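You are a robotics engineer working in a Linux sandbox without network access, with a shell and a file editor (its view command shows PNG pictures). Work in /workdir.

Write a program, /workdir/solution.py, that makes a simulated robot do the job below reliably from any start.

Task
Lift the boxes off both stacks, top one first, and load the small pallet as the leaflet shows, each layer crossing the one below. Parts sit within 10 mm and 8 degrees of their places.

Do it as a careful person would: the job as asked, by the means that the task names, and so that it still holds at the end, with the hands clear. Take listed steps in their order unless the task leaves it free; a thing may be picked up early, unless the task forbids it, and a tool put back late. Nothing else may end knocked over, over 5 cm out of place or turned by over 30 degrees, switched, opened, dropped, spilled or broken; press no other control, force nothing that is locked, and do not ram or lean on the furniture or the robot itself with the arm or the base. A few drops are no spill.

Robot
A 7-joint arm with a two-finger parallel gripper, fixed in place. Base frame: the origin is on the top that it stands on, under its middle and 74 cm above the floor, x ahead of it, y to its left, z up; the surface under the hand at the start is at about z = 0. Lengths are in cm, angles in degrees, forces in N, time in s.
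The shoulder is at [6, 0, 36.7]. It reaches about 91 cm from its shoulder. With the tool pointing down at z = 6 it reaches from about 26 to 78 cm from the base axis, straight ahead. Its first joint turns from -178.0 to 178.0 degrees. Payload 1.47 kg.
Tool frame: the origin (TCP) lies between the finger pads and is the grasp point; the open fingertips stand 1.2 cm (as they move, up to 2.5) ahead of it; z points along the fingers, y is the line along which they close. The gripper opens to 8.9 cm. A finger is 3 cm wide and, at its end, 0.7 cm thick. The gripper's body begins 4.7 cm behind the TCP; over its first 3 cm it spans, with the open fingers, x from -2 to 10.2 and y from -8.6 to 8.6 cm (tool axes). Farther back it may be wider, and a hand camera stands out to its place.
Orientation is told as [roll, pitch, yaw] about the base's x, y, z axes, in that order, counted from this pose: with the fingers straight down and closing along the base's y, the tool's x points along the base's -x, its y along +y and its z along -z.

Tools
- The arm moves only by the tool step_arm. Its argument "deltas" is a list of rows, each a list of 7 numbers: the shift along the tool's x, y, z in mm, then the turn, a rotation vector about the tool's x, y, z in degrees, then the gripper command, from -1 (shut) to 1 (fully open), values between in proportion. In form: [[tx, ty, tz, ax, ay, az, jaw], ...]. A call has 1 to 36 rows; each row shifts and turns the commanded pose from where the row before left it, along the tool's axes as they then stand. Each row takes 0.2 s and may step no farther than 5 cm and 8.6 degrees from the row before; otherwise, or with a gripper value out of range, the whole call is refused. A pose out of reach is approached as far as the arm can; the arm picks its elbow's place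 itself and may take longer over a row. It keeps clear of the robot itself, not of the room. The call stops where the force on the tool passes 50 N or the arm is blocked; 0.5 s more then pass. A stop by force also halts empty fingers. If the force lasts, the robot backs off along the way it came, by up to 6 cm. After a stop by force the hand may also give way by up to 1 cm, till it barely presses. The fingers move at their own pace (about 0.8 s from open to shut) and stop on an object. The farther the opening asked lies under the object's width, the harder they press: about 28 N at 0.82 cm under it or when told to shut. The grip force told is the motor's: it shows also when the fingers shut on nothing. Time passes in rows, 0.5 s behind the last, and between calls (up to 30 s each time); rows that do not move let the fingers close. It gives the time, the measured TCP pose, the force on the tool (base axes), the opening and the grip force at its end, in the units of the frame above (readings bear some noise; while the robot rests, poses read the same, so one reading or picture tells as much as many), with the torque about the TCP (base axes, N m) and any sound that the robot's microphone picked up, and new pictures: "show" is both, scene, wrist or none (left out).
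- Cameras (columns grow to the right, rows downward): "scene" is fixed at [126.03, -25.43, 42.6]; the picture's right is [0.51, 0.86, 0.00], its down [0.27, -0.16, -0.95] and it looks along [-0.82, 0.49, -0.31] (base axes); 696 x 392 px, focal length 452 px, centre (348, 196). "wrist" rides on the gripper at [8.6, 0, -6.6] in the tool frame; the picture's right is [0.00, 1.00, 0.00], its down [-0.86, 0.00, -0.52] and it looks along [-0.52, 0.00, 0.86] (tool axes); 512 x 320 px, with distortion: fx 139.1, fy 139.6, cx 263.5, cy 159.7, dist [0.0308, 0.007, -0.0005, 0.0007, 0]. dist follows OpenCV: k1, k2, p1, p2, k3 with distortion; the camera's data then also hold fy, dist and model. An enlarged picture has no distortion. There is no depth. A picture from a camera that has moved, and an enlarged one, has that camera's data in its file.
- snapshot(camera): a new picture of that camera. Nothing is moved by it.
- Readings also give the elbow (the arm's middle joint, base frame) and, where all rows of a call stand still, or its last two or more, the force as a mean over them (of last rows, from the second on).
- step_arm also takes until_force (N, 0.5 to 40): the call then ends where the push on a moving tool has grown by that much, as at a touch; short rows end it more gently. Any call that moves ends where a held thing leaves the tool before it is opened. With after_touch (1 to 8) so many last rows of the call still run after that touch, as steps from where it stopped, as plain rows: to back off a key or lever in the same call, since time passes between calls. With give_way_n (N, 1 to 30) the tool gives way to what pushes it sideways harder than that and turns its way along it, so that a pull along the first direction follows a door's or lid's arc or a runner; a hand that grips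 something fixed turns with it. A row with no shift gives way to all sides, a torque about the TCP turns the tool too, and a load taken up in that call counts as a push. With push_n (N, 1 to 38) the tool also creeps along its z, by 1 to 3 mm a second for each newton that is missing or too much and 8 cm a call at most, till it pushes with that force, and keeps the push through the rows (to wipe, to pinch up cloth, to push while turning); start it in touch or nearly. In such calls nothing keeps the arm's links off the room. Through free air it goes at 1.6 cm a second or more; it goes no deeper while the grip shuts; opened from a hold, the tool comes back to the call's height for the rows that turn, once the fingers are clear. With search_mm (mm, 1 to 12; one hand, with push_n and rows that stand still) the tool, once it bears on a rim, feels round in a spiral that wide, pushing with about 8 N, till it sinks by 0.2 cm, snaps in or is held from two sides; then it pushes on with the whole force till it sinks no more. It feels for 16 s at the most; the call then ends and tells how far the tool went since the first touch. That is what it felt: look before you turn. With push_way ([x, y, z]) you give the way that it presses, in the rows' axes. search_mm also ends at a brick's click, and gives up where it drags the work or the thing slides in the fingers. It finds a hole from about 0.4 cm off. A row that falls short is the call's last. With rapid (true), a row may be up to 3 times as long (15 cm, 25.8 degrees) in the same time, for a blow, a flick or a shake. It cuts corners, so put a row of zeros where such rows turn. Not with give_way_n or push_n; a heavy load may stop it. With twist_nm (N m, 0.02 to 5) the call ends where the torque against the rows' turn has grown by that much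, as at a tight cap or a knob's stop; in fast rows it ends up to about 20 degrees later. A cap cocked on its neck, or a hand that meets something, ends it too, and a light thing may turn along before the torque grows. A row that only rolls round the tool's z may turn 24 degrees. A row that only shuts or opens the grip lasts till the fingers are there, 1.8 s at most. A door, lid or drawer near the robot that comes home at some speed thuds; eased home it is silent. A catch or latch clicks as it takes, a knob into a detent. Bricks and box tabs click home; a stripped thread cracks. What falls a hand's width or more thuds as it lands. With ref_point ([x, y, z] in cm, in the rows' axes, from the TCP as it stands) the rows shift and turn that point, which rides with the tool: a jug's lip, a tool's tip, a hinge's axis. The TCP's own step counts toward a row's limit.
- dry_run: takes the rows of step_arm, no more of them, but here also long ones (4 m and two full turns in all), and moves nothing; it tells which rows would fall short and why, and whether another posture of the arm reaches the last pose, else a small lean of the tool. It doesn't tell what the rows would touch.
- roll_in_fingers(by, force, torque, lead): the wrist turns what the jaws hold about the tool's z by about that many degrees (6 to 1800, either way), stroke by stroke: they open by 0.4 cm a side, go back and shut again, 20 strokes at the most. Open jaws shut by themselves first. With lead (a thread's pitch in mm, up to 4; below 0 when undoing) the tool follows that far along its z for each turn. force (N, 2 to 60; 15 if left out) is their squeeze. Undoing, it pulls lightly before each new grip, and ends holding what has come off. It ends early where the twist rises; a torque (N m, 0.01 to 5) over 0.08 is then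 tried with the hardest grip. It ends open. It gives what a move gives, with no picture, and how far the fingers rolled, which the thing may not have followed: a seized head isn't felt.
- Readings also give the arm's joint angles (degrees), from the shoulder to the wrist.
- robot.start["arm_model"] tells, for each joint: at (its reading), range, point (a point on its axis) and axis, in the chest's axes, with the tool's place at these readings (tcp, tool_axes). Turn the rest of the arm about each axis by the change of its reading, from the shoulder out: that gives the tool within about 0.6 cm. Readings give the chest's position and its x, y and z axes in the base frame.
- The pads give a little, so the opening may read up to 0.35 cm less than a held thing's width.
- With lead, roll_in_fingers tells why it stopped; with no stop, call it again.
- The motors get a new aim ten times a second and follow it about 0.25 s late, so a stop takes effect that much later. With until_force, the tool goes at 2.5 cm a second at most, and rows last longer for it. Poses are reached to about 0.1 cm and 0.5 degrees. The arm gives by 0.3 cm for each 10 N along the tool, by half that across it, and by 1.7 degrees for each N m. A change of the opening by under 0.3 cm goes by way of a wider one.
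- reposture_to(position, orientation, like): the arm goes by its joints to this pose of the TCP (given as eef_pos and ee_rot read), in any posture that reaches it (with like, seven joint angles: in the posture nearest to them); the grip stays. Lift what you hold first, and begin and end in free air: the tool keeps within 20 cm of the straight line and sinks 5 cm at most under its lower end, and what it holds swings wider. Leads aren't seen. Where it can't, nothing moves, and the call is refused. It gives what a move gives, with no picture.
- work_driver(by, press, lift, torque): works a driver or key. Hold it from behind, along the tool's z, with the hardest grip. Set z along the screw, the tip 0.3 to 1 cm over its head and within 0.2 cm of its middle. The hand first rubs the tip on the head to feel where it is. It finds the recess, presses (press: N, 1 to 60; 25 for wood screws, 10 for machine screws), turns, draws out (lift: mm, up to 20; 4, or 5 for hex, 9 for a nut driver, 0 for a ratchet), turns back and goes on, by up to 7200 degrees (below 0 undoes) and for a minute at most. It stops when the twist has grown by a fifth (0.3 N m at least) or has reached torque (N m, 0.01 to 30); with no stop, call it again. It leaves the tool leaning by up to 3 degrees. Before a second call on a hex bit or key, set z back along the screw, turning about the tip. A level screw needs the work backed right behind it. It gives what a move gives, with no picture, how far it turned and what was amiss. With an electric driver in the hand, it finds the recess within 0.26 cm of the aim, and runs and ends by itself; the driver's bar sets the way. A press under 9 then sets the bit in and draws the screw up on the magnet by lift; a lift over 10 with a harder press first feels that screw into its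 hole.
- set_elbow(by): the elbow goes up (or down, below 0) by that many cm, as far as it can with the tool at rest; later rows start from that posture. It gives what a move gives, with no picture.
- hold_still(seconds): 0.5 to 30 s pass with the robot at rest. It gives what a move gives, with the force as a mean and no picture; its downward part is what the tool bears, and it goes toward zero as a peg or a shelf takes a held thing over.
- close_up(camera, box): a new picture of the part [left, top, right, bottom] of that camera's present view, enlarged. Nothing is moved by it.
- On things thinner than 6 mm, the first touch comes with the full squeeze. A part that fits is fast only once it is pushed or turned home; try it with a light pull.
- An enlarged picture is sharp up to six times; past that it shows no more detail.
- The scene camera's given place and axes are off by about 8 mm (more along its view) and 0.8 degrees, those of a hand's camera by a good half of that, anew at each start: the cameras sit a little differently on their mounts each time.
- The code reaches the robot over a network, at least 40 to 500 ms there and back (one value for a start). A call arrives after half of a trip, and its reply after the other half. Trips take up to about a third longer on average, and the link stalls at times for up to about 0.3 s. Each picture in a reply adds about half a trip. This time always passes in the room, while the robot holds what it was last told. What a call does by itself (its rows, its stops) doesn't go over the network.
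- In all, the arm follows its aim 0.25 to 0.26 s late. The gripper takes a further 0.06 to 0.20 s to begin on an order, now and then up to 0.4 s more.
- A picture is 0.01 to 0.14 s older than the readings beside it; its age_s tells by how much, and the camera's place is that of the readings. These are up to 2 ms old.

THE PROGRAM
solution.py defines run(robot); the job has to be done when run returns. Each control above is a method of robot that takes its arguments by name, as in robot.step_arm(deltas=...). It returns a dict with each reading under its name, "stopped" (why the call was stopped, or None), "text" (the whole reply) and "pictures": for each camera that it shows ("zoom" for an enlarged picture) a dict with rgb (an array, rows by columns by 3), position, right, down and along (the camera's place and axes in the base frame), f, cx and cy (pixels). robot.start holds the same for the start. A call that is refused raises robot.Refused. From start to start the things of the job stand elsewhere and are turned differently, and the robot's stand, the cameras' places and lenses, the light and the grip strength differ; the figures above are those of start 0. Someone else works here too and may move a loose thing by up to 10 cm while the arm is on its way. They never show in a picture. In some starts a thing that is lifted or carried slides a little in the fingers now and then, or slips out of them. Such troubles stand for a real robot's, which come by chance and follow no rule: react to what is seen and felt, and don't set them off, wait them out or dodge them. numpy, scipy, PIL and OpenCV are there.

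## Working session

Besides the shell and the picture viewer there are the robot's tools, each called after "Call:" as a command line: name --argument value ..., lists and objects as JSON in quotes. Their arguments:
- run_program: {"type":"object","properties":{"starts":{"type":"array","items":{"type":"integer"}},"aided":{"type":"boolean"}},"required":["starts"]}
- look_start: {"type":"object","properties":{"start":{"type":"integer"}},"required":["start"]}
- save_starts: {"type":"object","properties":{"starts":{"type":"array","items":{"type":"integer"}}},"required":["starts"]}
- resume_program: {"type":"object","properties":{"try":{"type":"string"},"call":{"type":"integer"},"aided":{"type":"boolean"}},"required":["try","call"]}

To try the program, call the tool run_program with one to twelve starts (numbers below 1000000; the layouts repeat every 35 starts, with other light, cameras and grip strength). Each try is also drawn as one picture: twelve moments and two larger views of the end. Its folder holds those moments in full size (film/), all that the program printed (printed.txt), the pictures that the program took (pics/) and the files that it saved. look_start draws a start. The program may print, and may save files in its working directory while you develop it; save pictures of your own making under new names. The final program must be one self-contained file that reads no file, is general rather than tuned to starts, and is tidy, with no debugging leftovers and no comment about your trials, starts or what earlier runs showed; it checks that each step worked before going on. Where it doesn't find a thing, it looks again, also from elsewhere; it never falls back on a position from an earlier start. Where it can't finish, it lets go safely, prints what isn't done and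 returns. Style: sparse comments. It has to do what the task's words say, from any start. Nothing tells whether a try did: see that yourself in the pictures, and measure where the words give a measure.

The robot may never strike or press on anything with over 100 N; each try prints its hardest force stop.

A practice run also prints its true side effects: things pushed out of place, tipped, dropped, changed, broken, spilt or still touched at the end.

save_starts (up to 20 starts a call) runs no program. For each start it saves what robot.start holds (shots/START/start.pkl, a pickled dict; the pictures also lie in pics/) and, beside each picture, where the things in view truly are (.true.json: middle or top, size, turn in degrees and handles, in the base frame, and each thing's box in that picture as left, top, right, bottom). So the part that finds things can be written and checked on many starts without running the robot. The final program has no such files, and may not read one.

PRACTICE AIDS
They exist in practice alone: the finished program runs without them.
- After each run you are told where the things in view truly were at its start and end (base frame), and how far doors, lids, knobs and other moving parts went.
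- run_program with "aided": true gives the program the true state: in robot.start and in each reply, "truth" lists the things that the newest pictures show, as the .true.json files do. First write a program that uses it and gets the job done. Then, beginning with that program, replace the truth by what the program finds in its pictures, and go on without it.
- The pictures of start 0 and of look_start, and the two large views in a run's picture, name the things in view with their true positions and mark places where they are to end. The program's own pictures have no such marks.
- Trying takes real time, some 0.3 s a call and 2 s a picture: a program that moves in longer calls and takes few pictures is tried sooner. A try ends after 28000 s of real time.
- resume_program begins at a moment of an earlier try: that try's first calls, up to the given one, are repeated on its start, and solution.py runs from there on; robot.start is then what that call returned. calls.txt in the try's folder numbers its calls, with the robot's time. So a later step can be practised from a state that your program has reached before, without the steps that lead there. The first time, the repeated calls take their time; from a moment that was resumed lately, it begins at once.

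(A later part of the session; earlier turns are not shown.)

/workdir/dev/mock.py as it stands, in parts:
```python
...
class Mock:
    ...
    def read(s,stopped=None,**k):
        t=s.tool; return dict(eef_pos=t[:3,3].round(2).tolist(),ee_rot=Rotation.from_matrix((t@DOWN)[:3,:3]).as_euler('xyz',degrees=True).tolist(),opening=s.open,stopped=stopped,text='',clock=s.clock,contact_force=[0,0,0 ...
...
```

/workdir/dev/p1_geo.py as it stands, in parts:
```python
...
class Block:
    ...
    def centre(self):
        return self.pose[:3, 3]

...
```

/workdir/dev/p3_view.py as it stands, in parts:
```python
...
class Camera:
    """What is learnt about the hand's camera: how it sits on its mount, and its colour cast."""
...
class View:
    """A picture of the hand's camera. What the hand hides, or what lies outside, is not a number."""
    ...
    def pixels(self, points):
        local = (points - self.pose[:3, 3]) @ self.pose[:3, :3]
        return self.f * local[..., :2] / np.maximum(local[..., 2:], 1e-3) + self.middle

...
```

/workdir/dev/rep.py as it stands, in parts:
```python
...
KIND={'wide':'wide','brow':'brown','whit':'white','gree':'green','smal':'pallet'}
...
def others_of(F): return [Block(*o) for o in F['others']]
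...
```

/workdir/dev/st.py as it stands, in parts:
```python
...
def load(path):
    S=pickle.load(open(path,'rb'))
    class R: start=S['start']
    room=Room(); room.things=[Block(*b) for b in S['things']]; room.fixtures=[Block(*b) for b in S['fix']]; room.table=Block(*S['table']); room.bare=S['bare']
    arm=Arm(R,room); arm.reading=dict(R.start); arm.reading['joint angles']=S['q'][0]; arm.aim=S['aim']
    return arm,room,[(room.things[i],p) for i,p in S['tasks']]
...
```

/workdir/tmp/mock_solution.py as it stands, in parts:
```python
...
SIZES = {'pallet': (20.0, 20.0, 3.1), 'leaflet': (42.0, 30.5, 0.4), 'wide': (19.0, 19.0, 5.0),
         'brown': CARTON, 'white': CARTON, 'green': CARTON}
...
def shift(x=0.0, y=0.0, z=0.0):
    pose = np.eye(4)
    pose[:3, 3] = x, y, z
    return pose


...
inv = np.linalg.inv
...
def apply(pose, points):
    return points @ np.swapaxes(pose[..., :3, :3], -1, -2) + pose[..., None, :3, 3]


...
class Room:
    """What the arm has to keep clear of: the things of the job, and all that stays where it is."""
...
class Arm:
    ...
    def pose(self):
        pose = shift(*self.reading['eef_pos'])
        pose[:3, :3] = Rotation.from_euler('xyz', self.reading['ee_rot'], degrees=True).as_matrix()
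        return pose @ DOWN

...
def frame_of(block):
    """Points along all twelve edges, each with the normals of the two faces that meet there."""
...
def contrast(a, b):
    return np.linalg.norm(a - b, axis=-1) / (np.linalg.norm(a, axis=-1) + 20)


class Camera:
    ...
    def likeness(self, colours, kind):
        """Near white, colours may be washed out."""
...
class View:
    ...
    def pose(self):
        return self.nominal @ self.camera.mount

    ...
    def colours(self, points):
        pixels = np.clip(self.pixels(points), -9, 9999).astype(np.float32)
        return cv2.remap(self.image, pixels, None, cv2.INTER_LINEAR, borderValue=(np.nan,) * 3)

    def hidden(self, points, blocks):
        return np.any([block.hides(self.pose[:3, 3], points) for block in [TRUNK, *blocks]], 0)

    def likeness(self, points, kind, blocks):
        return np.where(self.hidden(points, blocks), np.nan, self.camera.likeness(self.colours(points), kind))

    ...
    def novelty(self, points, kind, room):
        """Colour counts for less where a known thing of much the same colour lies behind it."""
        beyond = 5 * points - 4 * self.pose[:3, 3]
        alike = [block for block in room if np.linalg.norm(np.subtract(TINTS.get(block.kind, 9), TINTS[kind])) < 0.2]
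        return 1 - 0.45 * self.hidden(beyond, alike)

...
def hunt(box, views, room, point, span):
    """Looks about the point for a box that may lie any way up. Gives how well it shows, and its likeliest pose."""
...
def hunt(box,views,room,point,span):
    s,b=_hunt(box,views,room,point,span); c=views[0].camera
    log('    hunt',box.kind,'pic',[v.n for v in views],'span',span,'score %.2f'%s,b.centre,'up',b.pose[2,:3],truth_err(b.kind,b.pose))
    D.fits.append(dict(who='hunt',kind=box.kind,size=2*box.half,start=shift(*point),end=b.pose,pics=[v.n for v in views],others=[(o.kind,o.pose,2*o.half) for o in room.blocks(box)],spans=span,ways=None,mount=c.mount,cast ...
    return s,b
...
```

```bash
cd /workdir; for s in 241 250 257 254 262 271; do echo == $s; grep -E "DROPPED|hunt |!!|turn_carton| drag |VERDICT" runs/028_start$s/log.txt | cut -c1-170 | head -24; done
```

```text
== 241
182 DROPPED high brown [30.07 21.51 19.59]
182 !! TROUBLE dropped for practice | raise Trouble('dropped for practice') [31.47, 21.38, 24.37] o 0.0 F [0.2, 0.6, -1.5] 
198     hunt brown pic [33, 34, 35, 36, 37] span 26 score 0.85 [31.34 17.87  2.83] up [ 0.01  1.   -0.  ] err 0.10 [-0.06  0.07  0.03] yaw 0.7 tilt 90/90
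198     hunt brown pic [33, 34, 35, 36, 37] span 4 score 0.85 [31.39 17.88  2.86] up [-0.01  1.    0.  ] err 0.10 [-0.01  0.08  0.06] yaw 0.1 tilt 90/90
262 drag 
303     hunt brown pic [44, 45, 46, 47, 48] span 26 score 0.81 [34.72 18.03  2.89] up [ 0.  1. -0.] err 0.16 [0.02 0.13 0.09] yaw 0.5 tilt 90/90
303     hunt brown pic [44, 45, 46, 47, 48] span 4 score 0.81 [34.73 18.04  2.88] up [ 0.   -1.   -0.01] err 0.16 [0.03 0.14 0.08] yaw 0.1 tilt 90/90
335 turn_carton 
376     hunt brown pic [49, 50, 51, 52, 53] span 26 score 0.81 [ 41.4  -22.23   6.57] up [ 1.    0.   -0.01] err 0.10 [-0.    0.07  0.07] yaw -72.2 tilt 91/90
376     hunt brown pic [49, 50, 51, 52, 53] span 4 score 0.81 [ 41.42 -22.22   6.53] up [ 1.   -0.   -0.01] err 0.09 [0.02 0.08 0.03] yaw 76.7 tilt 91/90
407 turn_carton 
513 !! TROUBLE a move ended short (stopped in row 8: the held thing left the tool; the commanded pose is now the measured one) | arm.go(arm.at_height(take, take[2, 3] + h
611 DROPPED side white [ 40.43 -30.45   9.08]
611 !! TROUBLE dropped for practice | raise Trouble('dropped for practice') [43.5, -27.52, 23.81] o 0.01 F [0.1, 0.8, 0.6] 
631     hunt white pic [82, 83, 84, 85, 86] span 26 score 0.93 [ 39.96 -33.77   2.49] up [0. 0. 1.] err 0.17 [0.06 0.13 0.09] yaw 0.7 tilt 0/0
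631     hunt white pic [82, 83, 84, 85, 86] span 4 score 0.93 [ 39.99 -33.79   2.44] up [ 0.01 -0.    1.  ] err 0.15 [0.09 0.11 0.04] yaw 0.7 tilt 0/0
774 !! TROUBLE the hand met something on its way to a carton | raise Trouble('the hand met something on its way to a carton [32.36, 11.2, 6.35] o 8.06 F [-0.1, -0.4, 1.3]
849 VERDICT pallet [-0.06  0.05] w 0.30/0 | b 0.36/0 0.24/0 0.19/0 0.51/0 | w 0.29/0 0.48/0 0.18/0 0.29/0 | g 0.30/0 0.19/0 0.33/0 0.25/0
== 250
243 DROPPED side brown [  7.16 -51.59   9.08]
243 !! TROUBLE dropped for practice | raise Trouble('dropped for practice') [10.73, -49.43, 23.87] o 0.0 F [-0.3, 0.3, -0.6] 
267     hunt brown pic [31, 32, 33, 34, 35] span 26 score 0.89 [  3.69 -54.26   2.39] up [-0.    0.01  1.  ] err 0.19 [-0.11 -0.16 -0.01] yaw 0.6 tilt 1/0
267     hunt brown pic [31, 32, 33, 34, 35] span 4 score 0.89 [  3.68 -54.25   2.39] up [-0.    0.01  1.  ] err 0.19 [-0.12 -0.15 -0.01] yaw 0.8 tilt 1/0
554 DROPPED side white [  4.37 -53.38   9.12]
554 !! TROUBLE dropped for practice | raise Trouble('dropped for practice') [0.34, -52.18, 23.94] o 0.03 F [-0.4, -0.6, 0.5] 
578     hunt white pic [67, 68, 69, 70, 71] span 26 score 0.92 [  8.59 -53.24   2.7 ] up [ 0.03 -0.02  1.  ] err 0.48 [ 0.29 -0.24  0.3 ] yaw 0.8 tilt 2/0
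578     hunt white pic [67, 68, 69, 70, 71] span 4 score 0.92 [  8.67 -53.17   2.57] up [-0. -0.  1.] err 0.44 [ 0.37 -0.17  0.17] yaw 0.5 tilt 0/0
770 DROPPED end green [63.31 28.26 11.53]
770 !! TROUBLE dropped for practice | raise Trouble('dropped for practice') [58.95, 30.02, 24.03] o 0.0 F [1.0, 0.2, 0.3] 
799     hunt green pic [91, 92, 93, 94, 95] span 26 score 0.45 [51.59 44.86 11.3 ] up [-0.66  0.74  0.16] err 20.27 [-11.11  16.26   4.8 ] yaw -69.9 tilt 81/90
835     hunt green pic [96, 97, 98, 99, 100] span 26 score 0.49 [62.36 28.9   6.66] up [-1.   -0.01  0.07] err 0.48 [-0.34  0.3   0.16] yaw -0.0 tilt 86/90
866     hunt green pic [101, 102, 103, 104, 105] span 26 score 0.51 [62.68 28.63  6.55] up [1.   0.01 0.  ] err 0.06 [-0.02  0.03  0.05] yaw -79.6 tilt 90/90
898     hunt green pic [106, 107, 108, 109, 110] span 4 score 0.46 [62.66 28.51  6.54] up [-1.    0.01 -0.  ] err 0.11 [-0.04 -0.09  0.04] yaw -88.2 tilt 90/90
920     hunt green pic [111, 112, 113, 114] span 26 score 0.50 [62.61 28.5   6.49] up [ 1.    0.01 -0.  ] err 0.13 [-0.09 -0.1  -0.01] yaw 87.2 tilt 90/90
950     hunt green pic [115, 116, 117, 118, 119] span 4 score 0.45 [62.72 28.58  6.53] up [ 1.    0.   -0.01] err 0.04 [ 0.02 -0.02  0.03] yaw -1.2 tilt 91/90
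977     hunt green pic [120, 121, 122, 123, 124] span 26 score 0.55 [62.65 28.64  6.63] up [-1.   -0.03 -0.04] err 0.15 [-0.05  0.04  0.13] yaw 44.2 tilt 92/90
1008     hunt green pic [125, 126, 127, 128, 129] span 4 score 0.45 [62.66 28.55  6.51] up [ 1. -0.  0.] err 0.06 [-0.04 -0.05  0.01] yaw 82.9 tilt 90/90
1008 !! TROUBLE a green box was not found | raise Trouble(f'a {box.kind} box was not found') [56.33, 25.4, 32.45] o 8.89 F [-0.1, 0.0, -0.5] 
1031 !! TROUBLE the carton is not where it was | raise Trouble('the carton is not where it was') [63.16, 26.38, 12.33] o 8.02 F [0.4, -0.1, 0.5] 
1059     hunt green pic [133, 134, 135, 136, 137] span 26 score 0.48 [51.47 45.2  12.02] up [ 0.69 -0.62  0.37] err 20.78 [-11.23  16.6    5.52] yaw -66.7 tilt 68/90
1089     hunt green pic [138, 139, 140, 141, 142] span 26 score 0.48 [62.   28.85  6.59] up [1.   0.02 0.02] err 0.75 [-0.7   0.25  0.09] yaw -49.1 tilt 89/90
1118     hunt green pic [143, 144, 145, 146, 147] span 26 score 0.52 [62.69 28.69  6.57] up [1.   0.02 0.01] err 0.11 [-0.01  0.09  0.07] yaw -59.0 tilt 89/90
1146     hunt green pic [148, 149, 150, 151, 152] span 4 score 0.46 [62.65 28.5   6.57] up [ 1.   -0.02 -0.01] err 0.13 [-0.05 -0.1   0.07] yaw -72.9 tilt 90/90
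== 257
178 DROPPED side brown [  4.86 -53.23   9.12]
178 !! TROUBLE dropped for practice | raise Trouble('dropped for practice') [8.14, -50.35, 24.02] o 0.0 F [1.2, -0.3, 0.2] 
196     hunt brown pic [29, 30, 31, 32, 33] span 26 score 0.88 [  2.58 -55.09   2.45] up [-0.   -0.01  1.  ] err 0.13 [-0.02  0.11  0.05] yaw 0.5 tilt 1/0
196     hunt brown pic [29, 30, 31, 32, 33] span 4 score 0.88 [  2.55 -55.04   2.49] up [0.01 0.01 1.  ] err 0.19 [-0.05  0.16  0.09] yaw 0.6 tilt 1/0
432 DROPPED side white [  5.8  -53.05   9.31]
432 !! TROUBLE dropped for practice | raise Trouble('dropped for practice') [9.96, -55.12, 24.06] o 0.02 F [0.2, 0.0, 0.3] 
447     hunt white pic [65, 66, 67, 68, 69] span 26 score 0.94 [  2.32 -53.17   2.44] up [ 0. -0.  1.] err 0.26 [0.22 0.13 0.04] yaw 0.7 tilt 0/0
447     hunt white pic [65, 66, 67, 68, 69] span 4 score 0.94 [  2.39 -53.18   2.46] up [-0. -0.  1.] err 0.32 [0.29 0.12 0.06] yaw 0.1 tilt 0/0
552 DROPPED end green [  5.17 -53.44   9.82]
552 !! TROUBLE dropped for practice | raise Trouble('dropped for practice') [9.37, -51.4, 24.0] o 0.0 F [0.3, 0.9, -0.7] 
572     hunt green pic [81, 82, 83, 84, 85] span 26 score 0.47 [  6.   -52.98   6.55] up [-1.   -0.01  0.01] err 0.11 [0.1  0.02 0.05] yaw -32.2 tilt 89/90
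598     hunt green pic [86, 87, 88, 89, 90] span 26 score 0.59 [  6.07 -52.77   6.55] up [ 1.    0.   -0.01] err 0.29 [0.17 0.23 0.05] yaw 28.8 tilt 91/90
621     hunt green pic [91, 92, 93, 94, 95] span 4 score 0.46 [  6.13 -52.87   6.54] up [-1.   -0.01  0.  ] err 0.27 [0.23 0.13 0.04] yaw -67.3 tilt 90/90
642     hunt green pic [96, 97, 98, 99, 100] span 26 score 0.52 [  6.09 -52.85   6.52] up [-1. -0.  0.] err 0.24 [0.19 0.15 0.02] yaw -58.8 tilt 90/90
667     hunt green pic [101, 102, 103, 104, 105] span 4 score 0.46 [  6.09 -52.92   6.56] up [-1.  0.  0.] err 0.21 [0.19 0.08 0.06] yaw 55.4 tilt 90/90
690     hunt green pic [106, 107, 108, 109, 110] span 26 score 0.51 [  6.04 -52.74   6.52] up [-1.    0.01  0.  ] err 0.30 [0.14 0.26 0.02] yaw 83.1 tilt 90/90
714     hunt green pic [111, 112, 113, 114, 115] span 4 score 0.46 [  6.08 -52.91   6.54] up [-1.  0.  0.] err 0.21 [0.18 0.09 0.04] yaw 19.7 tilt 90/90
736     hunt green pic [116, 117, 118, 119, 120] span 26 score 0.58 [  6.1  -52.92   6.55] up [-1.   -0.02 -0.  ] err 0.23 [0.2  0.08 0.05] yaw 82.8 tilt 90/90
764     hunt green pic [121, 122, 123, 124, 125] span 4 score 0.45 [  6.02 -52.93   6.52] up [1.   0.01 0.  ] err 0.14 [0.12 0.07 0.02] yaw -87.4 tilt 90/90
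764 !! TROUBLE a green box was not found | raise Trouble(f'a {box.kind} box was not found') [6.09, -45.96, 28.6] o 8.86 F [0.4, -0.1, 0.4] 
873 !! TROUBLE the carton is not where it was | raise Trouble('the carton is not where it was') [3.32, -49.35, 11.85] o 8.04 F [-0.3, 0.1, -0.1] 
891     hunt green pic [141, 142, 143, 144, 145] span 26 score 0.42 [  6.15 -52.85   6.53] up [-1.   -0.01  0.02] err 0.29 [0.25 0.15 0.03] yaw -31.9 tilt 89/90
913     hunt green pic [146, 147, 148, 149, 150] span 26 score 0.55 [  6.14 -52.87   6.49] up [-1.    0.    0.02] err 0.28 [ 0.24  0.13 -0.01] yaw 2.3 tilt 89/90
935     hunt green pic [151, 152, 153, 154, 155] span 4 score 0.42 [  5.87 -52.9    6.51] up [-1. -0. -0.] err 0.11 [-0.03  0.1   0.01] yaw 8.6 tilt 90/90
== 254
224 DROPPED high brown [41.85 -8.13 19.66]
224 !! TROUBLE dropped for practice | raise Trouble('dropped for practice') [41.79, -8.13, 24.62] o 0.0 F [0.1, 0.4, 0.1] 
244     hunt brown pic [33, 34, 35, 36, 37] span 26 score 0.69 [40.69 -7.08 15.32] up [0. 0. 1.] err 0.13 [-0.11 -0.08  0.02] yaw 0.5 tilt 0/0
244     hunt brown pic [33, 34, 35, 36, 37] span 4 score 0.70 [40.68 -7.1  15.31] up [0. 0. 1.] err 0.16 [-0.12 -0.1   0.01] yaw 0.2 tilt 0/0
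443 DROPPED side white [  7.66 -51.05   9.12]
443 !! TROUBLE dropped for practice | raise Trouble('dropped for practice') [9.99, -47.47, 23.94] o 0.01 F [-0.1, 1.2, 0.5] 
466     hunt white pic [62, 63, 64, 65, 66] span 26 score 0.95 [  5.45 -53.49   2.45] up [ 0.   -0.01  1.  ] err 0.42 [ 0.15 -0.39  0.05] yaw 1.2 tilt 0/0
466     hunt white pic [62, 63, 64, 65, 66] span 4 score 0.95 [  5.41 -53.44   2.45] up [-0. -0.  1.] err 0.36 [ 0.11 -0.34  0.05] yaw 0.9 tilt 0/0
711 DROPPED end green [  7.58 -51.55  11.53]
711 !! TROUBLE dropped for practice | raise Trouble('dropped for practice') [11.42, -48.55, 23.97] o 0.0 F [1.0, 0.4, 0.2] 
737     hunt green pic [94, 95, 96, 97, 98] span 26 score 0.54 [  8.11 -51.18   6.57] up [1. 0. 0.] err 0.21 [-0.19 -0.08  0.07] yaw -16.5 tilt 90/90
737     hunt green pic [94, 95, 96, 97, 98] span 4 score 0.54 [  8.13 -51.19   6.52] up [ 1. -0.  0.] err 0.20 [-0.17 -0.09  0.02] yaw 54.3 tilt 90/90
778     hunt green pic [99, 100, 101, 102, 103] span 26 score 0.58 [  8.44 -51.22   6.44] up [-1.   -0.   -0.01] err 0.19 [ 0.14 -0.12 -0.06] yaw 4.1 tilt 91/90
804     hunt green pic [104, 105, 106, 107, 108] span 4 score 0.52 [  8.12 -51.23   6.46] up [-1.  0. -0.] err 0.22 [-0.18 -0.13 -0.04] yaw -57.2 tilt 90/90
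828     hunt green pic [109, 110, 111, 112, 113] span 26 score 0.62 [  8.46 -51.18   6.53] up [ 1.   -0.    0.02] err 0.19 [ 0.16 -0.08  0.03] yaw 6.3 tilt 89/90
857     hunt green pic [114, 115, 116, 117, 118] span 4 score 0.52 [  8.05 -51.28   6.47] up [-1.    0.01 -0.01] err 0.31 [-0.25 -0.18 -0.03] yaw -53.1 tilt 91/90
884     hunt green pic [119, 120, 121, 122, 123] span 26 score 0.60 [  8.29 -50.98   6.57] up [ 1.   -0.04  0.01] err 0.14 [-0.01  0.12  0.07] yaw 70.8 tilt 89/90
911     hunt green pic [124, 125, 126, 127, 128] span 4 score 0.53 [  8.09 -51.24   6.57] up [-1.  0.  0.] err 0.26 [-0.21 -0.14  0.07] yaw 20.0 tilt 90/90
936     hunt green pic [129, 130, 131, 132, 133] span 26 score 0.63 [  8.52 -51.28   6.51] up [ 1.    0.01 -0.01] err 0.28 [ 0.22 -0.18  0.01] yaw 56.0 tilt 90/90
965     hunt green pic [134, 135, 136, 137, 138] span 4 score 0.52 [  8.12 -51.24   6.47] up [ 1. -0. -0.] err 0.23 [-0.18 -0.14 -0.03] yaw -68.4 tilt 90/90
965 !! TROUBLE a green box was not found | raise Trouble(f'a {box.kind} box was not found') [8.14, -44.31, 32.45] o 8.84 F [-0.1, 0.2, -0.6] 
994 !! TROUBLE the carton is not where it was | raise Trouble('the carton is not where it was') [1.77, -42.2, 12.23] o 7.97 F [0.4, 0.7, 1.1] 
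1017     hunt green pic [143, 144, 145, 146, 147] span 26 score 0.59 [  8.41 -51.34   6.55] up [-1.   -0.01 -0.01] err 0.27 [ 0.11 -0.24  0.05] yaw 59.7 tilt 90/90
1043     hunt green pic [148, 149, 150, 151, 152] span 4 score 0.52 [  8.05 -51.24   6.51] up [-1.  0.  0.] err 0.28 [-0.25 -0.14  0.01] yaw 45.3 tilt 90/90
== 262
266 !! TROUBLE a move ended short (out of reach) | arm.go(*found,step=2.5); arm.grip(OPEN); arm.go(raised(arm.a [15.4, 46.9, 22.96] o 8.89 F [-1.1, 0.3, 0.5] 
285     hunt brown pic [37, 38, 39, 40] span 26 score 0.91 [12.95 45.42  6.55] up [-1.    0.01  0.01] err 0.16 [-0.15  0.02  0.05] yaw 57.9 tilt 90/90
312     hunt brown pic [41, 42, 43, 44, 45] span 4 score 0.78 [13.06 45.2   6.5 ] up [ 1.  0. -0.] err 0.20 [-0.04 -0.2   0.  ] yaw 25.3 tilt 90/90
335 turn_carton 
438 !! TROUBLE a move ended short (stopped in row 6: the held thing left the tool; the commanded pose is now the measured one) | arm.go(arm.at_height(take, take[2, 3] + h
480 drag 
536 DROPPED side white [28.56 44.99  9.12]
536 !! TROUBLE dropped for practice | raise Trouble('dropped for practice') [30.73, 41.14, 23.89] o 0.0 F [0.3, 0.4, -0.3] 
560     hunt white pic [68, 69, 70, 71, 72] span 26 score 0.96 [27.57 47.03  2.44] up [0.01 0.   1.  ] err 0.49 [-0.13 -0.47  0.04] yaw 0.0 tilt 0/0
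560     hunt white pic [68, 69, 70, 71, 72] span 4 score 0.97 [27.61 47.04  2.44] up [-0. -0.  1.] err 0.46 [-0.09 -0.46  0.04] yaw -0.1 tilt 0/0
758 !! TROUBLE the hand met something on its way to a carton | raise Trouble('the hand met something on its way to a carton [33.39, 15.06, 6.31] o 8.08 F [0.4, -0.2, 3.5]
781     hunt green pic [96, 97, 98, 99, 100] span 26 score 0.70 [28.05 11.7   2.38] up [-0.  0.  1.] err 0.20 [-0.05 -0.2  -0.02] yaw -0.8 tilt 0/0
808     hunt green pic [101, 102, 103, 104] span 4 score 0.68 [28.06 11.71  2.45] up [0.   0.01 1.  ] err 0.20 [-0.04 -0.19  0.05] yaw -1.3 tilt 1/0
923 !! TROUBLE a move ended short (stopped in row 20: the held thing left the tool; the commanded pose is now the measured one) | arm.go(*found,step=2.5); arm.grip(OPEN);
950     hunt green pic [118, 119, 120, 121, 122] span 26 score 0.74 [ 9.45 56.36  2.93] up [-0.01  1.    0.04] err 0.19 [-0.05 -0.14  0.13] yaw -0.3 tilt 88/90
982     hunt green pic [123, 124, 125, 126, 127] span 4 score 0.64 [ 9.42 56.47  2.96] up [-0.02  1.   -0.04] err 0.18 [-0.08 -0.03  0.16] yaw -0.2 tilt 92/90
1009 turn_carton 
1051     hunt green pic [130, 131, 132, 133, 134] span 26 score 0.53 [26.73 43.99  6.51] up [ 1. -0.  0.] err 0.12 [ 0.03 -0.11  0.01] yaw -53.5 tilt 90/90
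1051     hunt green pic [130, 131, 132, 133, 134] span 4 score 0.53 [26.67 43.95  6.5 ] up [1. 0. 0.] err 0.15 [-0.03 -0.15 -0.  ] yaw 86.7 tilt 90/90
1092     hunt green pic [135, 136, 137, 138, 139] span 26 score 0.48 [27.19 43.63  6.57] up [-1.   -0.02 -0.  ] err 0.68 [ 0.49 -0.47  0.07] yaw -1.5 tilt 90/90
1122     hunt green pic [140, 141, 142, 143, 144] span 26 score 0.52 [26.6  43.98  6.54] up [ 1.   -0.01 -0.  ] err 0.16 [-0.1  -0.12  0.04] yaw 19.7 tilt 90/90
1148     hunt green pic [145, 146, 147, 148, 149] span 4 score 0.53 [26.67 43.9   6.54] up [-1.   -0.01  0.01] err 0.21 [-0.03 -0.2   0.04] yaw 38.3 tilt 90/90
1170     hunt green pic [150, 151, 152, 153] span 26 score 0.55 [26.92 44.27  6.45] up [1.   0.02 0.04] err 0.28 [ 0.22  0.17 -0.05] yaw 67.5 tilt 88/90
1196     hunt green pic [154, 155, 156, 157, 158] span 4 score 0.54 [26.7  43.98  6.55] up [1.   0.   0.02] err 0.13 [ 0.   -0.12  0.05] yaw 85.9 tilt 89/90
== 271
209 DROPPED end brown [  8.   -51.18   9.82]
209 !! TROUBLE dropped for practice | raise Trouble('dropped for practice') [11.83, -48.02, 24.13] o 0.02 F [0.6, -0.2, -0.1] 
230     hunt brown pic [29, 30, 31, 32, 33] span 26 score 0.71 [  8.89 -50.45   6.58] up [ 1.   -0.01  0.01] err 0.20 [-0.11  0.15  0.08] yaw 37.0 tilt 89/90
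230     hunt brown pic [29, 30, 31, 32, 33] span 4 score 0.71 [  8.92 -50.43   6.57] up [ 1.   -0.01  0.02] err 0.20 [-0.08  0.17  0.07] yaw 25.7 tilt 89/90
268 turn_carton 
536 DROPPED side white [ 10.7  -51.6    9.08]
536 !! TROUBLE dropped for practice | raise Trouble('dropped for practice') [12.66, -47.9, 23.92] o 0.0 F [0.6, 0.3, -0.4] 
558     hunt white pic [67, 68, 69, 70, 71] span 26 score 0.85 [  7.95 -55.5    2.65] up [-0.03  0.01  1.  ] err 0.36 [-0.25  0.1   0.25] yaw -0.3 tilt 2/0
558     hunt white pic [67, 68, 69, 70, 71] span 4 score 0.85 [  7.93 -55.46   2.69] up [ 0.04 -0.03  1.  ] err 0.42 [-0.27  0.14  0.29] yaw -0.2 tilt 3/0
668 DROPPED end green [65.44 39.78  9.82]
668 !! TROUBLE dropped for practice | raise Trouble('dropped for practice') [66.96, 35.36, 23.74] o 0.0 F [-0.5, -0.6, 0.2] 
690     hunt green pic [83, 84, 85, 86, 87] span 26 score 0.60 [65.49 38.99  6.59] up [1.   0.03 0.01] err 0.16 [-0.11  0.09  0.09] yaw -77.7 tilt 90/90
690     hunt green pic [83, 84, 85, 86, 87] span 4 score 0.59 [65.45 38.97  6.57] up [ 1.   -0.01  0.01] err 0.18 [-0.15  0.07  0.07] yaw 60.8 tilt 90/90
730     hunt green pic [88, 89, 90, 91, 92] span 26 score 0.64 [65.8  38.82  6.57] up [-1.    0.01  0.03] err 0.23 [ 0.2  -0.08  0.07] yaw 19.1 tilt 88/90
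756     hunt green pic [93, 94, 95, 96, 97] span 4 score 0.59 [65.54 39.02  6.53] up [1.   0.01 0.  ] err 0.14 [-0.06  0.12  0.03] yaw -77.3 tilt 90/90
778     hunt green pic [98, 99, 100, 101, 102] span 26 score 0.64 [65.58 38.82  6.55] up [ 1.    0.01 -0.02] err 0.09 [-0.02 -0.08  0.05] yaw 38.4 tilt 91/90
806     hunt green pic [103, 104, 105, 106, 107] span 4 score 0.57 [65.48 39.01  6.69] up [1.   0.02 0.  ] err 0.25 [-0.12  0.11  0.19] yaw -78.0 tilt 90/90
823     hunt green pic [108, 109] span 26 score 0.60 [65.71 39.02  6.56] up [-1.   -0.02  0.01] err 0.17 [0.11 0.12 0.06] yaw -58.8 tilt 89/90
844     hunt green pic [110, 111, 112, 113, 114] span 4 score 0.58 [65.58 39.02  6.59] up [1.   0.01 0.01] err 0.15 [-0.02  0.12  0.09] yaw -42.3 tilt 89/90
867     hunt green pic [115, 116, 117, 118, 119] span 26 score 0.60 [65.59 39.    6.54] up [-1.    0.01 -0.01] err 0.11 [-0.01  0.1   0.04] yaw -47.5 tilt 91/90
897     hunt green pic [120, 121, 122, 123, 124] span 4 score 0.59 [65.54 39.03  6.56] up [1.   0.01 0.01] err 0.16 [-0.06  0.13  0.06] yaw -49.6 tilt 90/90
897 !! TROUBLE a green box was not found | raise Trouble(f'a {box.kind} box was not found') [59.77, 35.18, 28.52] o 8.87 F [-0.2, -0.5, 0.1] 
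918 !! TROUBLE the carton is not where it was | raise Trouble('the carton is not where it was') [64.95, 37.29, 12.36] o 8.23 F [0.1, -0.1, 3.9] 
938     hunt green pic [128, 129, 130, 131, 132] span 26 score 0.59 [64.22 39.62  6.6 ] up [-1.   -0.    0.01] err 0.20 [-0.18  0.02  0.1 ] yaw 52.0 tilt 89/90
```

```bash
cd /workdir; cat dev/rep2.py; cat > tmp/h1.py <<'EOF'
import pickle,sys,numpy as np,cv2
exec(open('/workdir/dev/p1_geo.py').read()); exec(open('/workdir/dev/p3_view.py').read())
rows=[]
for run,first in (('028_start250',106),('028_start257',91),('028_start254',104),('028_start271',83)):
    pics,fits=pickle.load(open(f'/workdir/runs/{run}/pics.pkl','rb'))
    f=[f for f in fits if f['who']=='hunt' and f['pics'][0]==first and f['spans']==4][0]
    cam=Camera(); cam.mount=f['mount']; cam.cast=f['cast']; row=[]
    for n in f['pics']:
        p,tool,op,tr,ck=pics[n]; v=View(p,cam,tool,op); b=Block('green',f['end'])
        px=v.pixels(b.centre[None])[0].astype(int); im=np.pad(np.asarray(p['rgb']),((100,100),(100,100),(0,0)))
        k=im.shape[1]/712; r=int(60*p['f']/145)
        crop=np.pad(np.asarray(p['rgb']),((r,r),(r,r),(0,0)))[px[1]:px[1]+2*r,px[0]:px[0]+2*r]
        row.append(cv2.resize(crop,(260,260),interpolation=cv2.INTER_CUBIC))
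    rows.append(np.hstack(row))
cv2.imwrite('/workdir/tmp/s.png',np.vstack(rows)[...,::-1])
EOF
python3 tmp/h1.py
```

```text
exec(open('/workdir/dev/rep.py').read().split("if __name__")[0])
ims=[]
for a in sys.argv[1:]:
    run,ns=a.split(':'); P,FF=load(run if '_' in run else '0*_start'+run) if 0 else pickle.load(open(sorted(glob.glob(f'/workdir/runs/*{run}/pics.pkl'))[-1],'rb'))
    for n in map(int,ns.split(',')):
        Fs=[F for F in FF if n in F['pics']]
        if not Fs:
            ims.append(cv2.resize(np.ascontiguousarray(P[n][0]['rgb'][...,::-1]),None,fx=1.25,fy=1.25)); continue
        F=Fs[0]; v=views_of(P,F)[F['pics'].index(n)]; es=0
        if F['who'].startswith('face'):
            b=apply(inv(F['start']),v.pose[None,:3,3])[0,0]; es=np.sign(b)*(abs(b)>F['size'][0]/2+1.5)
        ims.append(draw(v,[Block(F['kind'],F['end'],F['size'],es)],edges=0.3,text='%s %d %.2f'%(run,n,F['sup']),truth=[Block(F['kind'],F['start'],F['size'],es)]))
sheet(ims,'/workdir/tmp/s.png',3)
```

View /workdir/tmp/s.png

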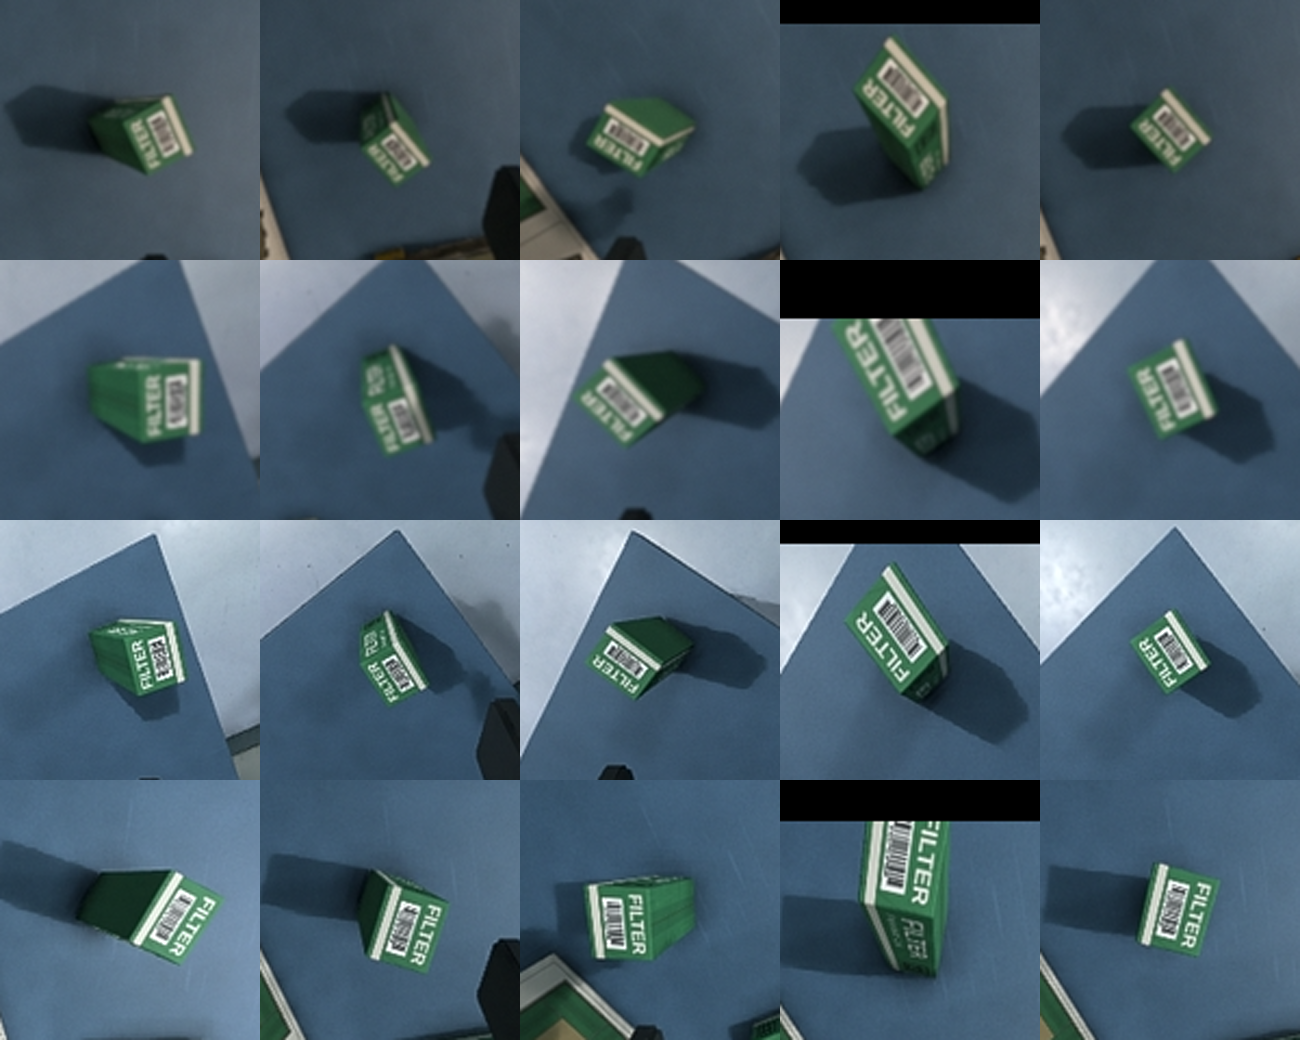

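```bash
cd /workdir; cat dev/t_hunt2.py | head -40; sed -n 1,25p dev/rep.py; python3 - <<'EOF'
import glob,pickle,collections
c=collections.Counter()
for p in sorted(glob.glob('/workdir/runs/*/pics.pkl')):
    try: P,F=pickle.load(open(p,'rb'))
    except Exception as e: continue
    n=[f for f in F if f['who']=='hunt']
    if n: print(p.split('/')[-2],len(n),collections.Counter(f['kind'] for f in n).most_common(),end='; ')
EOF
```

```text
exec(open('/workdir/dev/t_hunt.py').read().split("if __name__=='__main__':\n  ims")[0])
C=[c for c in pickle.load(open('/workdir/tmp/C.pkl','rb')) if len(c[3])==2 and c[1]['kind']!='wide' and c[2]['tilt']<2 and c[1]['pics'][0]>25 and c[0] not in ('020_start140','020_start142') and np.linalg.norm(c[1]['end'][:3,3]-c[2]['centre'])<0.5]
C=C[int(sys.argv[1])::int(sys.argv[2])]
for name,F,t,pics in C:
    cam=Camera(); cam.mount,cam.cast=F['mount'],F['cast']; views=[View(p,cam,tool,op) for p,tool,op in pics]
    room=truth_room(None,F,None); eye=Eye(None,room); box=Block(F['kind'],F['start'])
    s,b=hunt(box,views,room,box.centre,26)
    room.things.append(Block(F['kind'],F['end']))
    s2,b2=hunt(box,views,room,box.centre,26)
    print(name[4:],F['who'][8:],F['kind'],F['pics'],'%.2f err %.2f tilt %.0f | phantom %.2f'%(s,np.linalg.norm(b.centre-t['centre']),tilt_of(b.pose),s2),b2.centre.round(),flush=True)
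import pickle,sys,glob,time
for n in ('p1_geo','p2_arm','p3_view','p4_eye','p5_plan','p6_job'): exec(open(f'/workdir/dev/{n}.py').read())
np.set_printoptions(precision=2,suppress=True,linewidth=200)
sys.path.insert(0,'/workdir/dev'); from sheet import sheet
KIND={'wide':'wide','brow':'brown','whit':'white','gree':'green','smal':'pallet'}
def load(run): return pickle.load(open(glob.glob(f'/workdir/runs/{run}*/pics.pkl')[-1],'rb'))
def views_of(P,F):
    cam=Camera(); cam.mount,cam.cast=F['mount'],F['cast']
    return [View(P[n][0],cam,P[n][1],P[n][2]) for n in F['pics']]
def true_of(P,F):
    T=[t for t in P[F['pics'][-1]][3] if KIND.get(t['name'][:4])==F['kind']]
    return min(T,key=lambda t:np.linalg.norm(t['centre']-F['start'][:3,3])) if T else None
def others_of(F): return [Block(*o) for o in F['others']]
def draw(view,blocks,S=1.25,edges=None,text='',raw=None,truth=()):
    im=cv2.resize(np.nan_to_num(view.image[...,::-1],nan=90).astype(np.uint8) if raw is None else np.ascontiguousarray(raw[...,::-1]),None,fx=S,fy=S,interpolation=cv2.INTER_CUBIC)
    for bs,col in((truth,(0,255,0)),(blocks,(0,0,255))):
      for b in bs:
        for p in view.pixels(apply(b.pose,rim(b,0.5)[0])): cv2.circle(im,tuple(np.clip((p+.5)*S,-99,9999).astype(int)),1,col,-1)
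    if edges:
      for b in blocks:
        for p in view.edges(b,edges,[])[1]: cv2.circle(im,tuple(((p+.5)*S).astype(int)),2,(255,0,0),-1)
    cv2.putText(im,text,(4,int(310*S)),0,0.6,(0,255,255),2)
    return im
if __name__=='__main__':
    P,FF=load(sys.argv[1]); ims=[]
022_start158 2 [('wide', 2)]; 023_start159 2 [('green', 2)]; 024_start171 2 [('green', 2)]; 024_start172 2 [('green', 2)]; 026_start176 2 [('green', 2)]; 026_start178 2 [('green', 2)]; 026_start180 2 [('green', 2)]; 026_start204 2 [('green', 2)]; 027_start177 2 [('green', 2)]; 028_start241 8 [('brown', 6), ('white', 2)]; 028_start250 28 [('green', 24), ('brown', 2), ('white', 2)]; 028_start254 34 [('green', 30), ('brown', 2), ('white', 2)]; 028_start257 27 [('green', 23), ('brown', 2), ('white', 2)]; 028_start262 26 [('green', 22), ('brown', 2), ('white', 2)]; 028_start271 34 [('green', 30), ('brown', 2), ('white', 2)]; 
```

```bash
cd /workdir; cat > tmp/h2.py <<'EOF'
exec(open('/workdir/dev/rep.py').read().split("if __name__")[0])
C=[]
for p in sorted(glob.glob('/workdir/runs/02[3-9]*/pics.pkl')+glob.glob('/workdir/runs/03*/pics.pkl')):
    P,FF=pickle.load(open(p,'rb')); H=[F for F in FF if F['who']=='hunt' and F['kind']!='wide']
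    g=0
    for F in H:
        T=[t for n in F['pics'] for t in P[n][3] if KIND.get(t['name'][:4])==F['kind']]
        t=min(T,key=lambda t:np.linalg.norm(t['centre']-F['end'][:3,3]),default=None)
        if t is None: continue
        if t['tilt']>45 and F['kind']=='green':
            g+=1
            if g>7: continue
        C.append((p.split('/')[-2],F,t,[P[n][:3] for n in F['pics']]))
pickle.dump(C,open('/workdir/tmp/H.pkl','wb')); print(len(C))
for name,F,t,pics in C:
    if F['spans']!=4: continue
    cam=Camera(); cam.mount,cam.cast=F['mount'],F['cast']; views=[View(p,cam,tool,op) for p,tool,op in pics]; b=Block(F['kind'],F['end']); out=[]
    for v in views:
        points,first,second=frame_of(b); poses=b.pose[None]; rays=apply(inv(poses),v.pose[None,:3,3])-points
        w=((rays*first).sum(-1)*(rays*second).sum(-1)<0)[0]
        deep,inner,outer=(v.colours(apply(poses,points+o*(first+second)))[0][w] for o in(-1.2,-.3,.3))
        out.append([np.nanmean(cam.likeness(deep,b.kind)),np.nanmean(cam.likeness(inner,b.kind)),np.nanmean(np.minimum(contrast(inner,outer)/.25,1)),np.nanmean(cam.likeness(inner,'table')),np.nanmean(cam.likeness(outer,'table'))])
    print(name,F['kind'],t['tilt'],'%.2f'%F['sup'],np.mean(out,0))
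EOF
OMP_NUM_THREADS=1 python3 tmp/h2.py
```

```text
81
023_start159 green 0 0.85 [0.99 0.92 0.89 0.   0.48]
024_start171 green 0 0.85 [0.99 0.93 0.9  0.   0.51]
024_start172 green 0 0.85 [1.   0.92 0.9  0.   0.49]
026_start176 green 0 0.82 [0.99 0.92 0.82 0.   0.64]
026_start178 green 0 0.81 [0.99 0.92 0.88 0.   0.49]
026_start180 green 0 0.78 [0.97 0.87 0.85 0.01 0.54]
026_start204 green 0 0.81 [0.99 0.92 0.86 0.   0.55]
027_start177 green 0 0.73 [0.97 0.79 0.85 0.01 0.58]
028_start241 brown 90 0.85 [0.93 0.9  0.95 0.   0.11]
028_start241 brown 90 0.81 [0.97 0.86 0.89 0.   0.31]
028_start241 brown 90 0.81 [0.85 0.83 1.   0.   0.61]
028_start241 white 0 0.93 [0.99 0.96 0.98 0.01 0.49]
028_start250 brown 0 0.89 [1.   0.84 0.99 0.   0.17]
028_start250 white 0 0.92 [0.99 0.92 0.99 0.02 0.48]
028_start250 green 90 0.46 [0.52 0.6  0.87 0.01 0.63]
028_start250 green 90 0.45 [0.51 0.6  0.86 0.01 0.61]
028_start254 brown 0 0.70 [1.   0.96 0.9  0.   0.25]
028_start254 white 0 0.95 [0.99 0.97 0.99 0.01 0.68]
028_start254 green 90 0.54 [0.6  0.63 0.86 0.05 0.51]
028_start254 green 90 0.52 [0.58 0.63 0.85 0.06 0.53]
028_start254 green 90 0.52 [0.6  0.62 0.86 0.07 0.52]
028_start257 brown 0 0.88 [1.   0.77 0.99 0.   0.25]
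028_start257 white 0 0.94 [0.99 0.93 1.   0.01 0.53]
028_start257 green 90 0.46 [0.49 0.57 0.89 0.01 0.71]
028_start257 green 90 0.46 [0.49 0.57 0.9  0.01 0.69]
028_start257 green 90 0.46 [0.49 0.57 0.9  0.01 0.7 ]
028_start262 brown 90 0.78 [0.84 0.74 0.99 0.   0.65]
028_start262 white 0 0.97 [0.99 0.99 1.   0.01 0.54]
028_start262 green 0 0.68 [0.96 0.72 0.88 0.01 0.36]
028_start262 green 90 0.64 [0.66 0.72 0.95 0.01 0.45]
028_start262 green 90 0.53 [0.49 0.65 0.95 0.01 0.63]
028_start262 green 90 0.53 [0.49 0.66 0.94 0.01 0.64]
028_start271 brown 90 0.71 [0.79 0.66 0.99 0.   0.7 ]
028_start271 white 0 0.85 [1.   0.88 0.93 0.05 0.49]
028_start271 green 90 0.59 [0.61 0.72 0.9  0.01 0.69]
028_start271 green 90 0.59 [0.6  0.73 0.91 0.01 0.71]
028_start271 green 90 0.57 [0.59 0.72 0.9  0.01 0.7 ]
```

```bash
cd /workdir; cat > tmp/h3.py <<'EOF'
exec(open('/workdir/dev/rep.py').read().split("if __name__")[0])
INK=float(sys.argv[1])
def outline(self, block, poses, margin, others):
    points, first, second = frame_of(block)
    rays = apply(inv(poses), self.pose[None, :3, 3]) - points
    facing = [(rays * normal).sum(-1) > 0 for normal in (first, second)]
    deep, inner, outer = (apply(poses, points + out * (first + second)) for out in (-1.2, -margin, margin))
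    colours = np.array([self.colours(deep), self.colours(inner)])
    printed = np.where(facing[0], first[:, 2], second[:, 2]) == 0
    marks = self.camera.likeness(colours, block.kind)
    if block.kind == 'green':
        marks = np.maximum(marks, INK * printed * self.camera.likeness(colours / (2, 2, 2) if 0 else colours, 'white'))
    marks = marks.mean(0) * np.minimum(contrast(self.colours(inner), self.colours(outer)) / 0.25, 1) * self.novelty(inner, block.kind, others)
    marks[np.isnan(marks) | (margin < 0.4 and self.hidden(outer, others))] = 0.5
    return np.average(marks, 1, (facing[0] != facing[1]) + 1e-9)
View.outline=outline
C=[c for c in pickle.load(open('/workdir/tmp/H.pkl','rb')) if c[1]['kind']=='green' and c[1]['spans']==26]
for name,F,t,pics in C:
    cam=Camera(); cam.mount,cam.cast=F['mount'],F['cast']; views=[View(p,cam,tool,op) for p,tool,op in pics]
    room=Room(); O=others_of(F); room.fixtures=[o for o in O if o.kind not in SIZES or o.kind=='leaflet']; room.things=[o for o in O if o not in room.fixtures]
    box=Block(F['kind'],F['start']); s,b=hunt(box,views,room,box.centre,26); e=np.linalg.norm(b.centre-t['centre'])
    room.things.append(Block('green',shift(*t['centre']),(8,8,14)) if t['tilt']>45 and t['centre'][2]>5 else Block(F['kind'],F['end']))
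    s2,b2=hunt(box,views,room,box.centre,26)
    print(name[4:],F['pics'][0],t['tilt'],'was %.2f now %.2f err %.2f | phantom %.2f'%(F['sup'],s,e,s2),b2.centre.round(),flush=True)
EOF
export OMP_NUM_THREADS=1; python3 tmp/h3.py 0 > tmp/a.txt 2>&1 & python3 tmp/h3.py 0.9 > tmp/b.txt 2>&1; wait; paste tmp/a.txt <(cut -d' ' -f6- tmp/b.txt)
```

```text
Still running in the background as job /tmp/bash_jobs.1000/8f3e59c016e0 (pid 9108).
```

```bash
cd /workdir; paste tmp/a.txt <(cut -d' ' -f6- tmp/b.txt); ps aux | grep h3 | head
```

```text
start159 61 0 was 0.80 now 0.80 err 0.18 | phantom 0.54 [83. 35.  9.]	now 0.80 err 0.19 | phantom 0.60 [82. 35. 11.]
<string>:158: RuntimeWarning: Mean of empty slice	now 0.77 err 0.26 | phantom 0.51 [-2. 58.  9.]
start171 65 0 was 0.77 now 0.77 err 0.26 | phantom 0.52 [ 0. 59. 12.]	now 0.81 err 0.15 | phantom 0.49 [46. -5. 29.]
start172 65 0 was 0.81 now 0.81 err 0.15 | phantom 0.47 [46. -5. 29.]	slice
start176 91 0 was 0.73 now 0.73 err 0.13 | phantom 0.46 [ 32. -22.  29.]	now 0.73 err 0.07 | phantom 0.62 [49. -7. 12.]
start178 61 0 was 0.80 now 0.80 err 0.14 | phantom 0.55 [59. -9. 11.]	now 0.81 err 0.13 | phantom 0.56 [58. -9. 11.]
start180 73 0 was 0.78 now 0.78 err 0.08 | phantom 0.59 [40. 35. 12.]	now 0.78 err 0.08 | phantom 0.60 [41. 35. 13.]
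start204 61 0 was 0.78 now 0.78 err 0.15 | phantom 0.49 [81. 32. 11.]	now 0.78 err 0.15 | phantom 0.55 [67. 36. 13.]
start177 69 0 was 0.73 now 0.73 err 0.17 | phantom 0.51 [ 21. -38.  11.]	now 0.73 err 0.17 | phantom 0.58 [ 22. -39.  11.]
start250 91 90 was 0.45 now 0.46 err 20.74 | phantom 0.45 [51. 45. 11.]	now 0.56 err 20.73 | phantom 0.55 [51. 45. 11.]
start250 96 90 was 0.49 now 0.50 err 0.37 | phantom 0.50 [29. 36. 28.]	now 0.64 err 0.25 | phantom 0.44 [49. 46.  9.]
start250 101 90 was 0.51 now 0.51 err 0.08 | phantom 0.48 [50. -0. 25.]	now 0.57 err 0.15 | phantom 0.52 [48.  7. 28.]
start250 111 90 was 0.50 now 0.50 err 0.13 | phantom 0.52 [54. 46. 12.]	now 0.56 err 0.15 | phantom 0.59 [56. 49. 11.]
start250 120 90 was 0.55 now 0.55 err 0.15 | phantom 0.50 [50. 44. 11.]	now 0.65 err 0.12 | phantom 0.53 [38. 38. 10.]
start254 94 90 was 0.54 now 0.53 err 0.20 | phantom 0.00 [  8. -52.   2.]	now 0.64 err 0.29 | phantom 0.00 [  8. -52.   2.]
start254 99 90 was 0.58 now 0.59 err 0.13 | phantom 0.00 [ 30. -51.   2.]	now 0.68 err 0.31 | phantom 0.00 [ 30. -51.   2.]
start254 109 90 was 0.62 now 0.61 err 0.28 | phantom 0.00 [-14. -52.   2.]	now 0.66 err 0.15 | phantom 0.00 [-14. -52.   2.]
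start254 119 90 was 0.60 now 0.61 err 0.09 | phantom 0.00 [  8. -72.   2.]	now 0.65 err 0.05 | phantom 0.00 [  8. -72.   2.]
start257 81 90 was 0.47 now 0.47 err 0.18 | phantom 0.43 [ 19. -26.   7.]	now 0.61 err 0.42 | phantom 0.43 [ 19. -26.   7.]
start257 86 90 was 0.59 now 0.59 err 0.27 | phantom 0.50 [ 53. -82.   7.]	now 0.69 err 0.28 | phantom 0.50 [ 54. -81.   6.]
start257 96 90 was 0.52 now 0.52 err 0.28 | phantom 0.50 [-42. -84.   7.]	now 0.58 err 0.30 | phantom 0.50 [-43. -82.   7.]
start257 106 90 was 0.51 now 0.51 err 0.28 | phantom 0.42 [ 13. -49.  20.]	now 0.57 err 0.32 | phantom 0.41 [ 13. -48.  20.]
start262 96 0 was 0.70 now 0.70 err 0.20 | phantom 0.51 [57. 41. 15.]	now 0.72 err 0.23 | phantom 0.51 [54. 40. 11.]
start262 118 90 was 0.74 now 0.74 err 0.19 | phantom 0.50 [55. 51. 29.]	now 0.77 err 0.18 | phantom 0.51 [ 4. 65. 30.]
start262 130 90 was 0.53 now 0.53 err 0.12 | phantom 0.50 [52. 59. 28.]	now 0.68 err 0.07 | phantom 0.51 [ 1. 18. 28.]
start262 135 90 was 0.48 now 0.48 err 0.68 | phantom 0.50 [33. 65. 30.]	now 0.56 err 0.59 | phantom 0.52 [26. 64. 29.]
start262 140 90 was 0.52 now 0.52 err 0.16 | phantom 0.50 [64. 57. 26.]	now 0.64 err 0.12 | phantom 0.53 [66. 44. 17.]
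start271 83 90 was 0.60 now 0.60 err 0.23 | phantom 0.52 [40. 32. 15.]	now 0.69 err 0.09 | phantom 0.55 [50. 45. 11.]
start271 88 90 was 0.64 now 0.63 err 0.25 | phantom 0.41 [48. 45. 14.]	now 0.69 err 0.19 | phantom 0.48 [46. 43. 10.]
agent     9441  0.0  0.0   4320  2684 ?        S    22:12   0:00 grep h3
```

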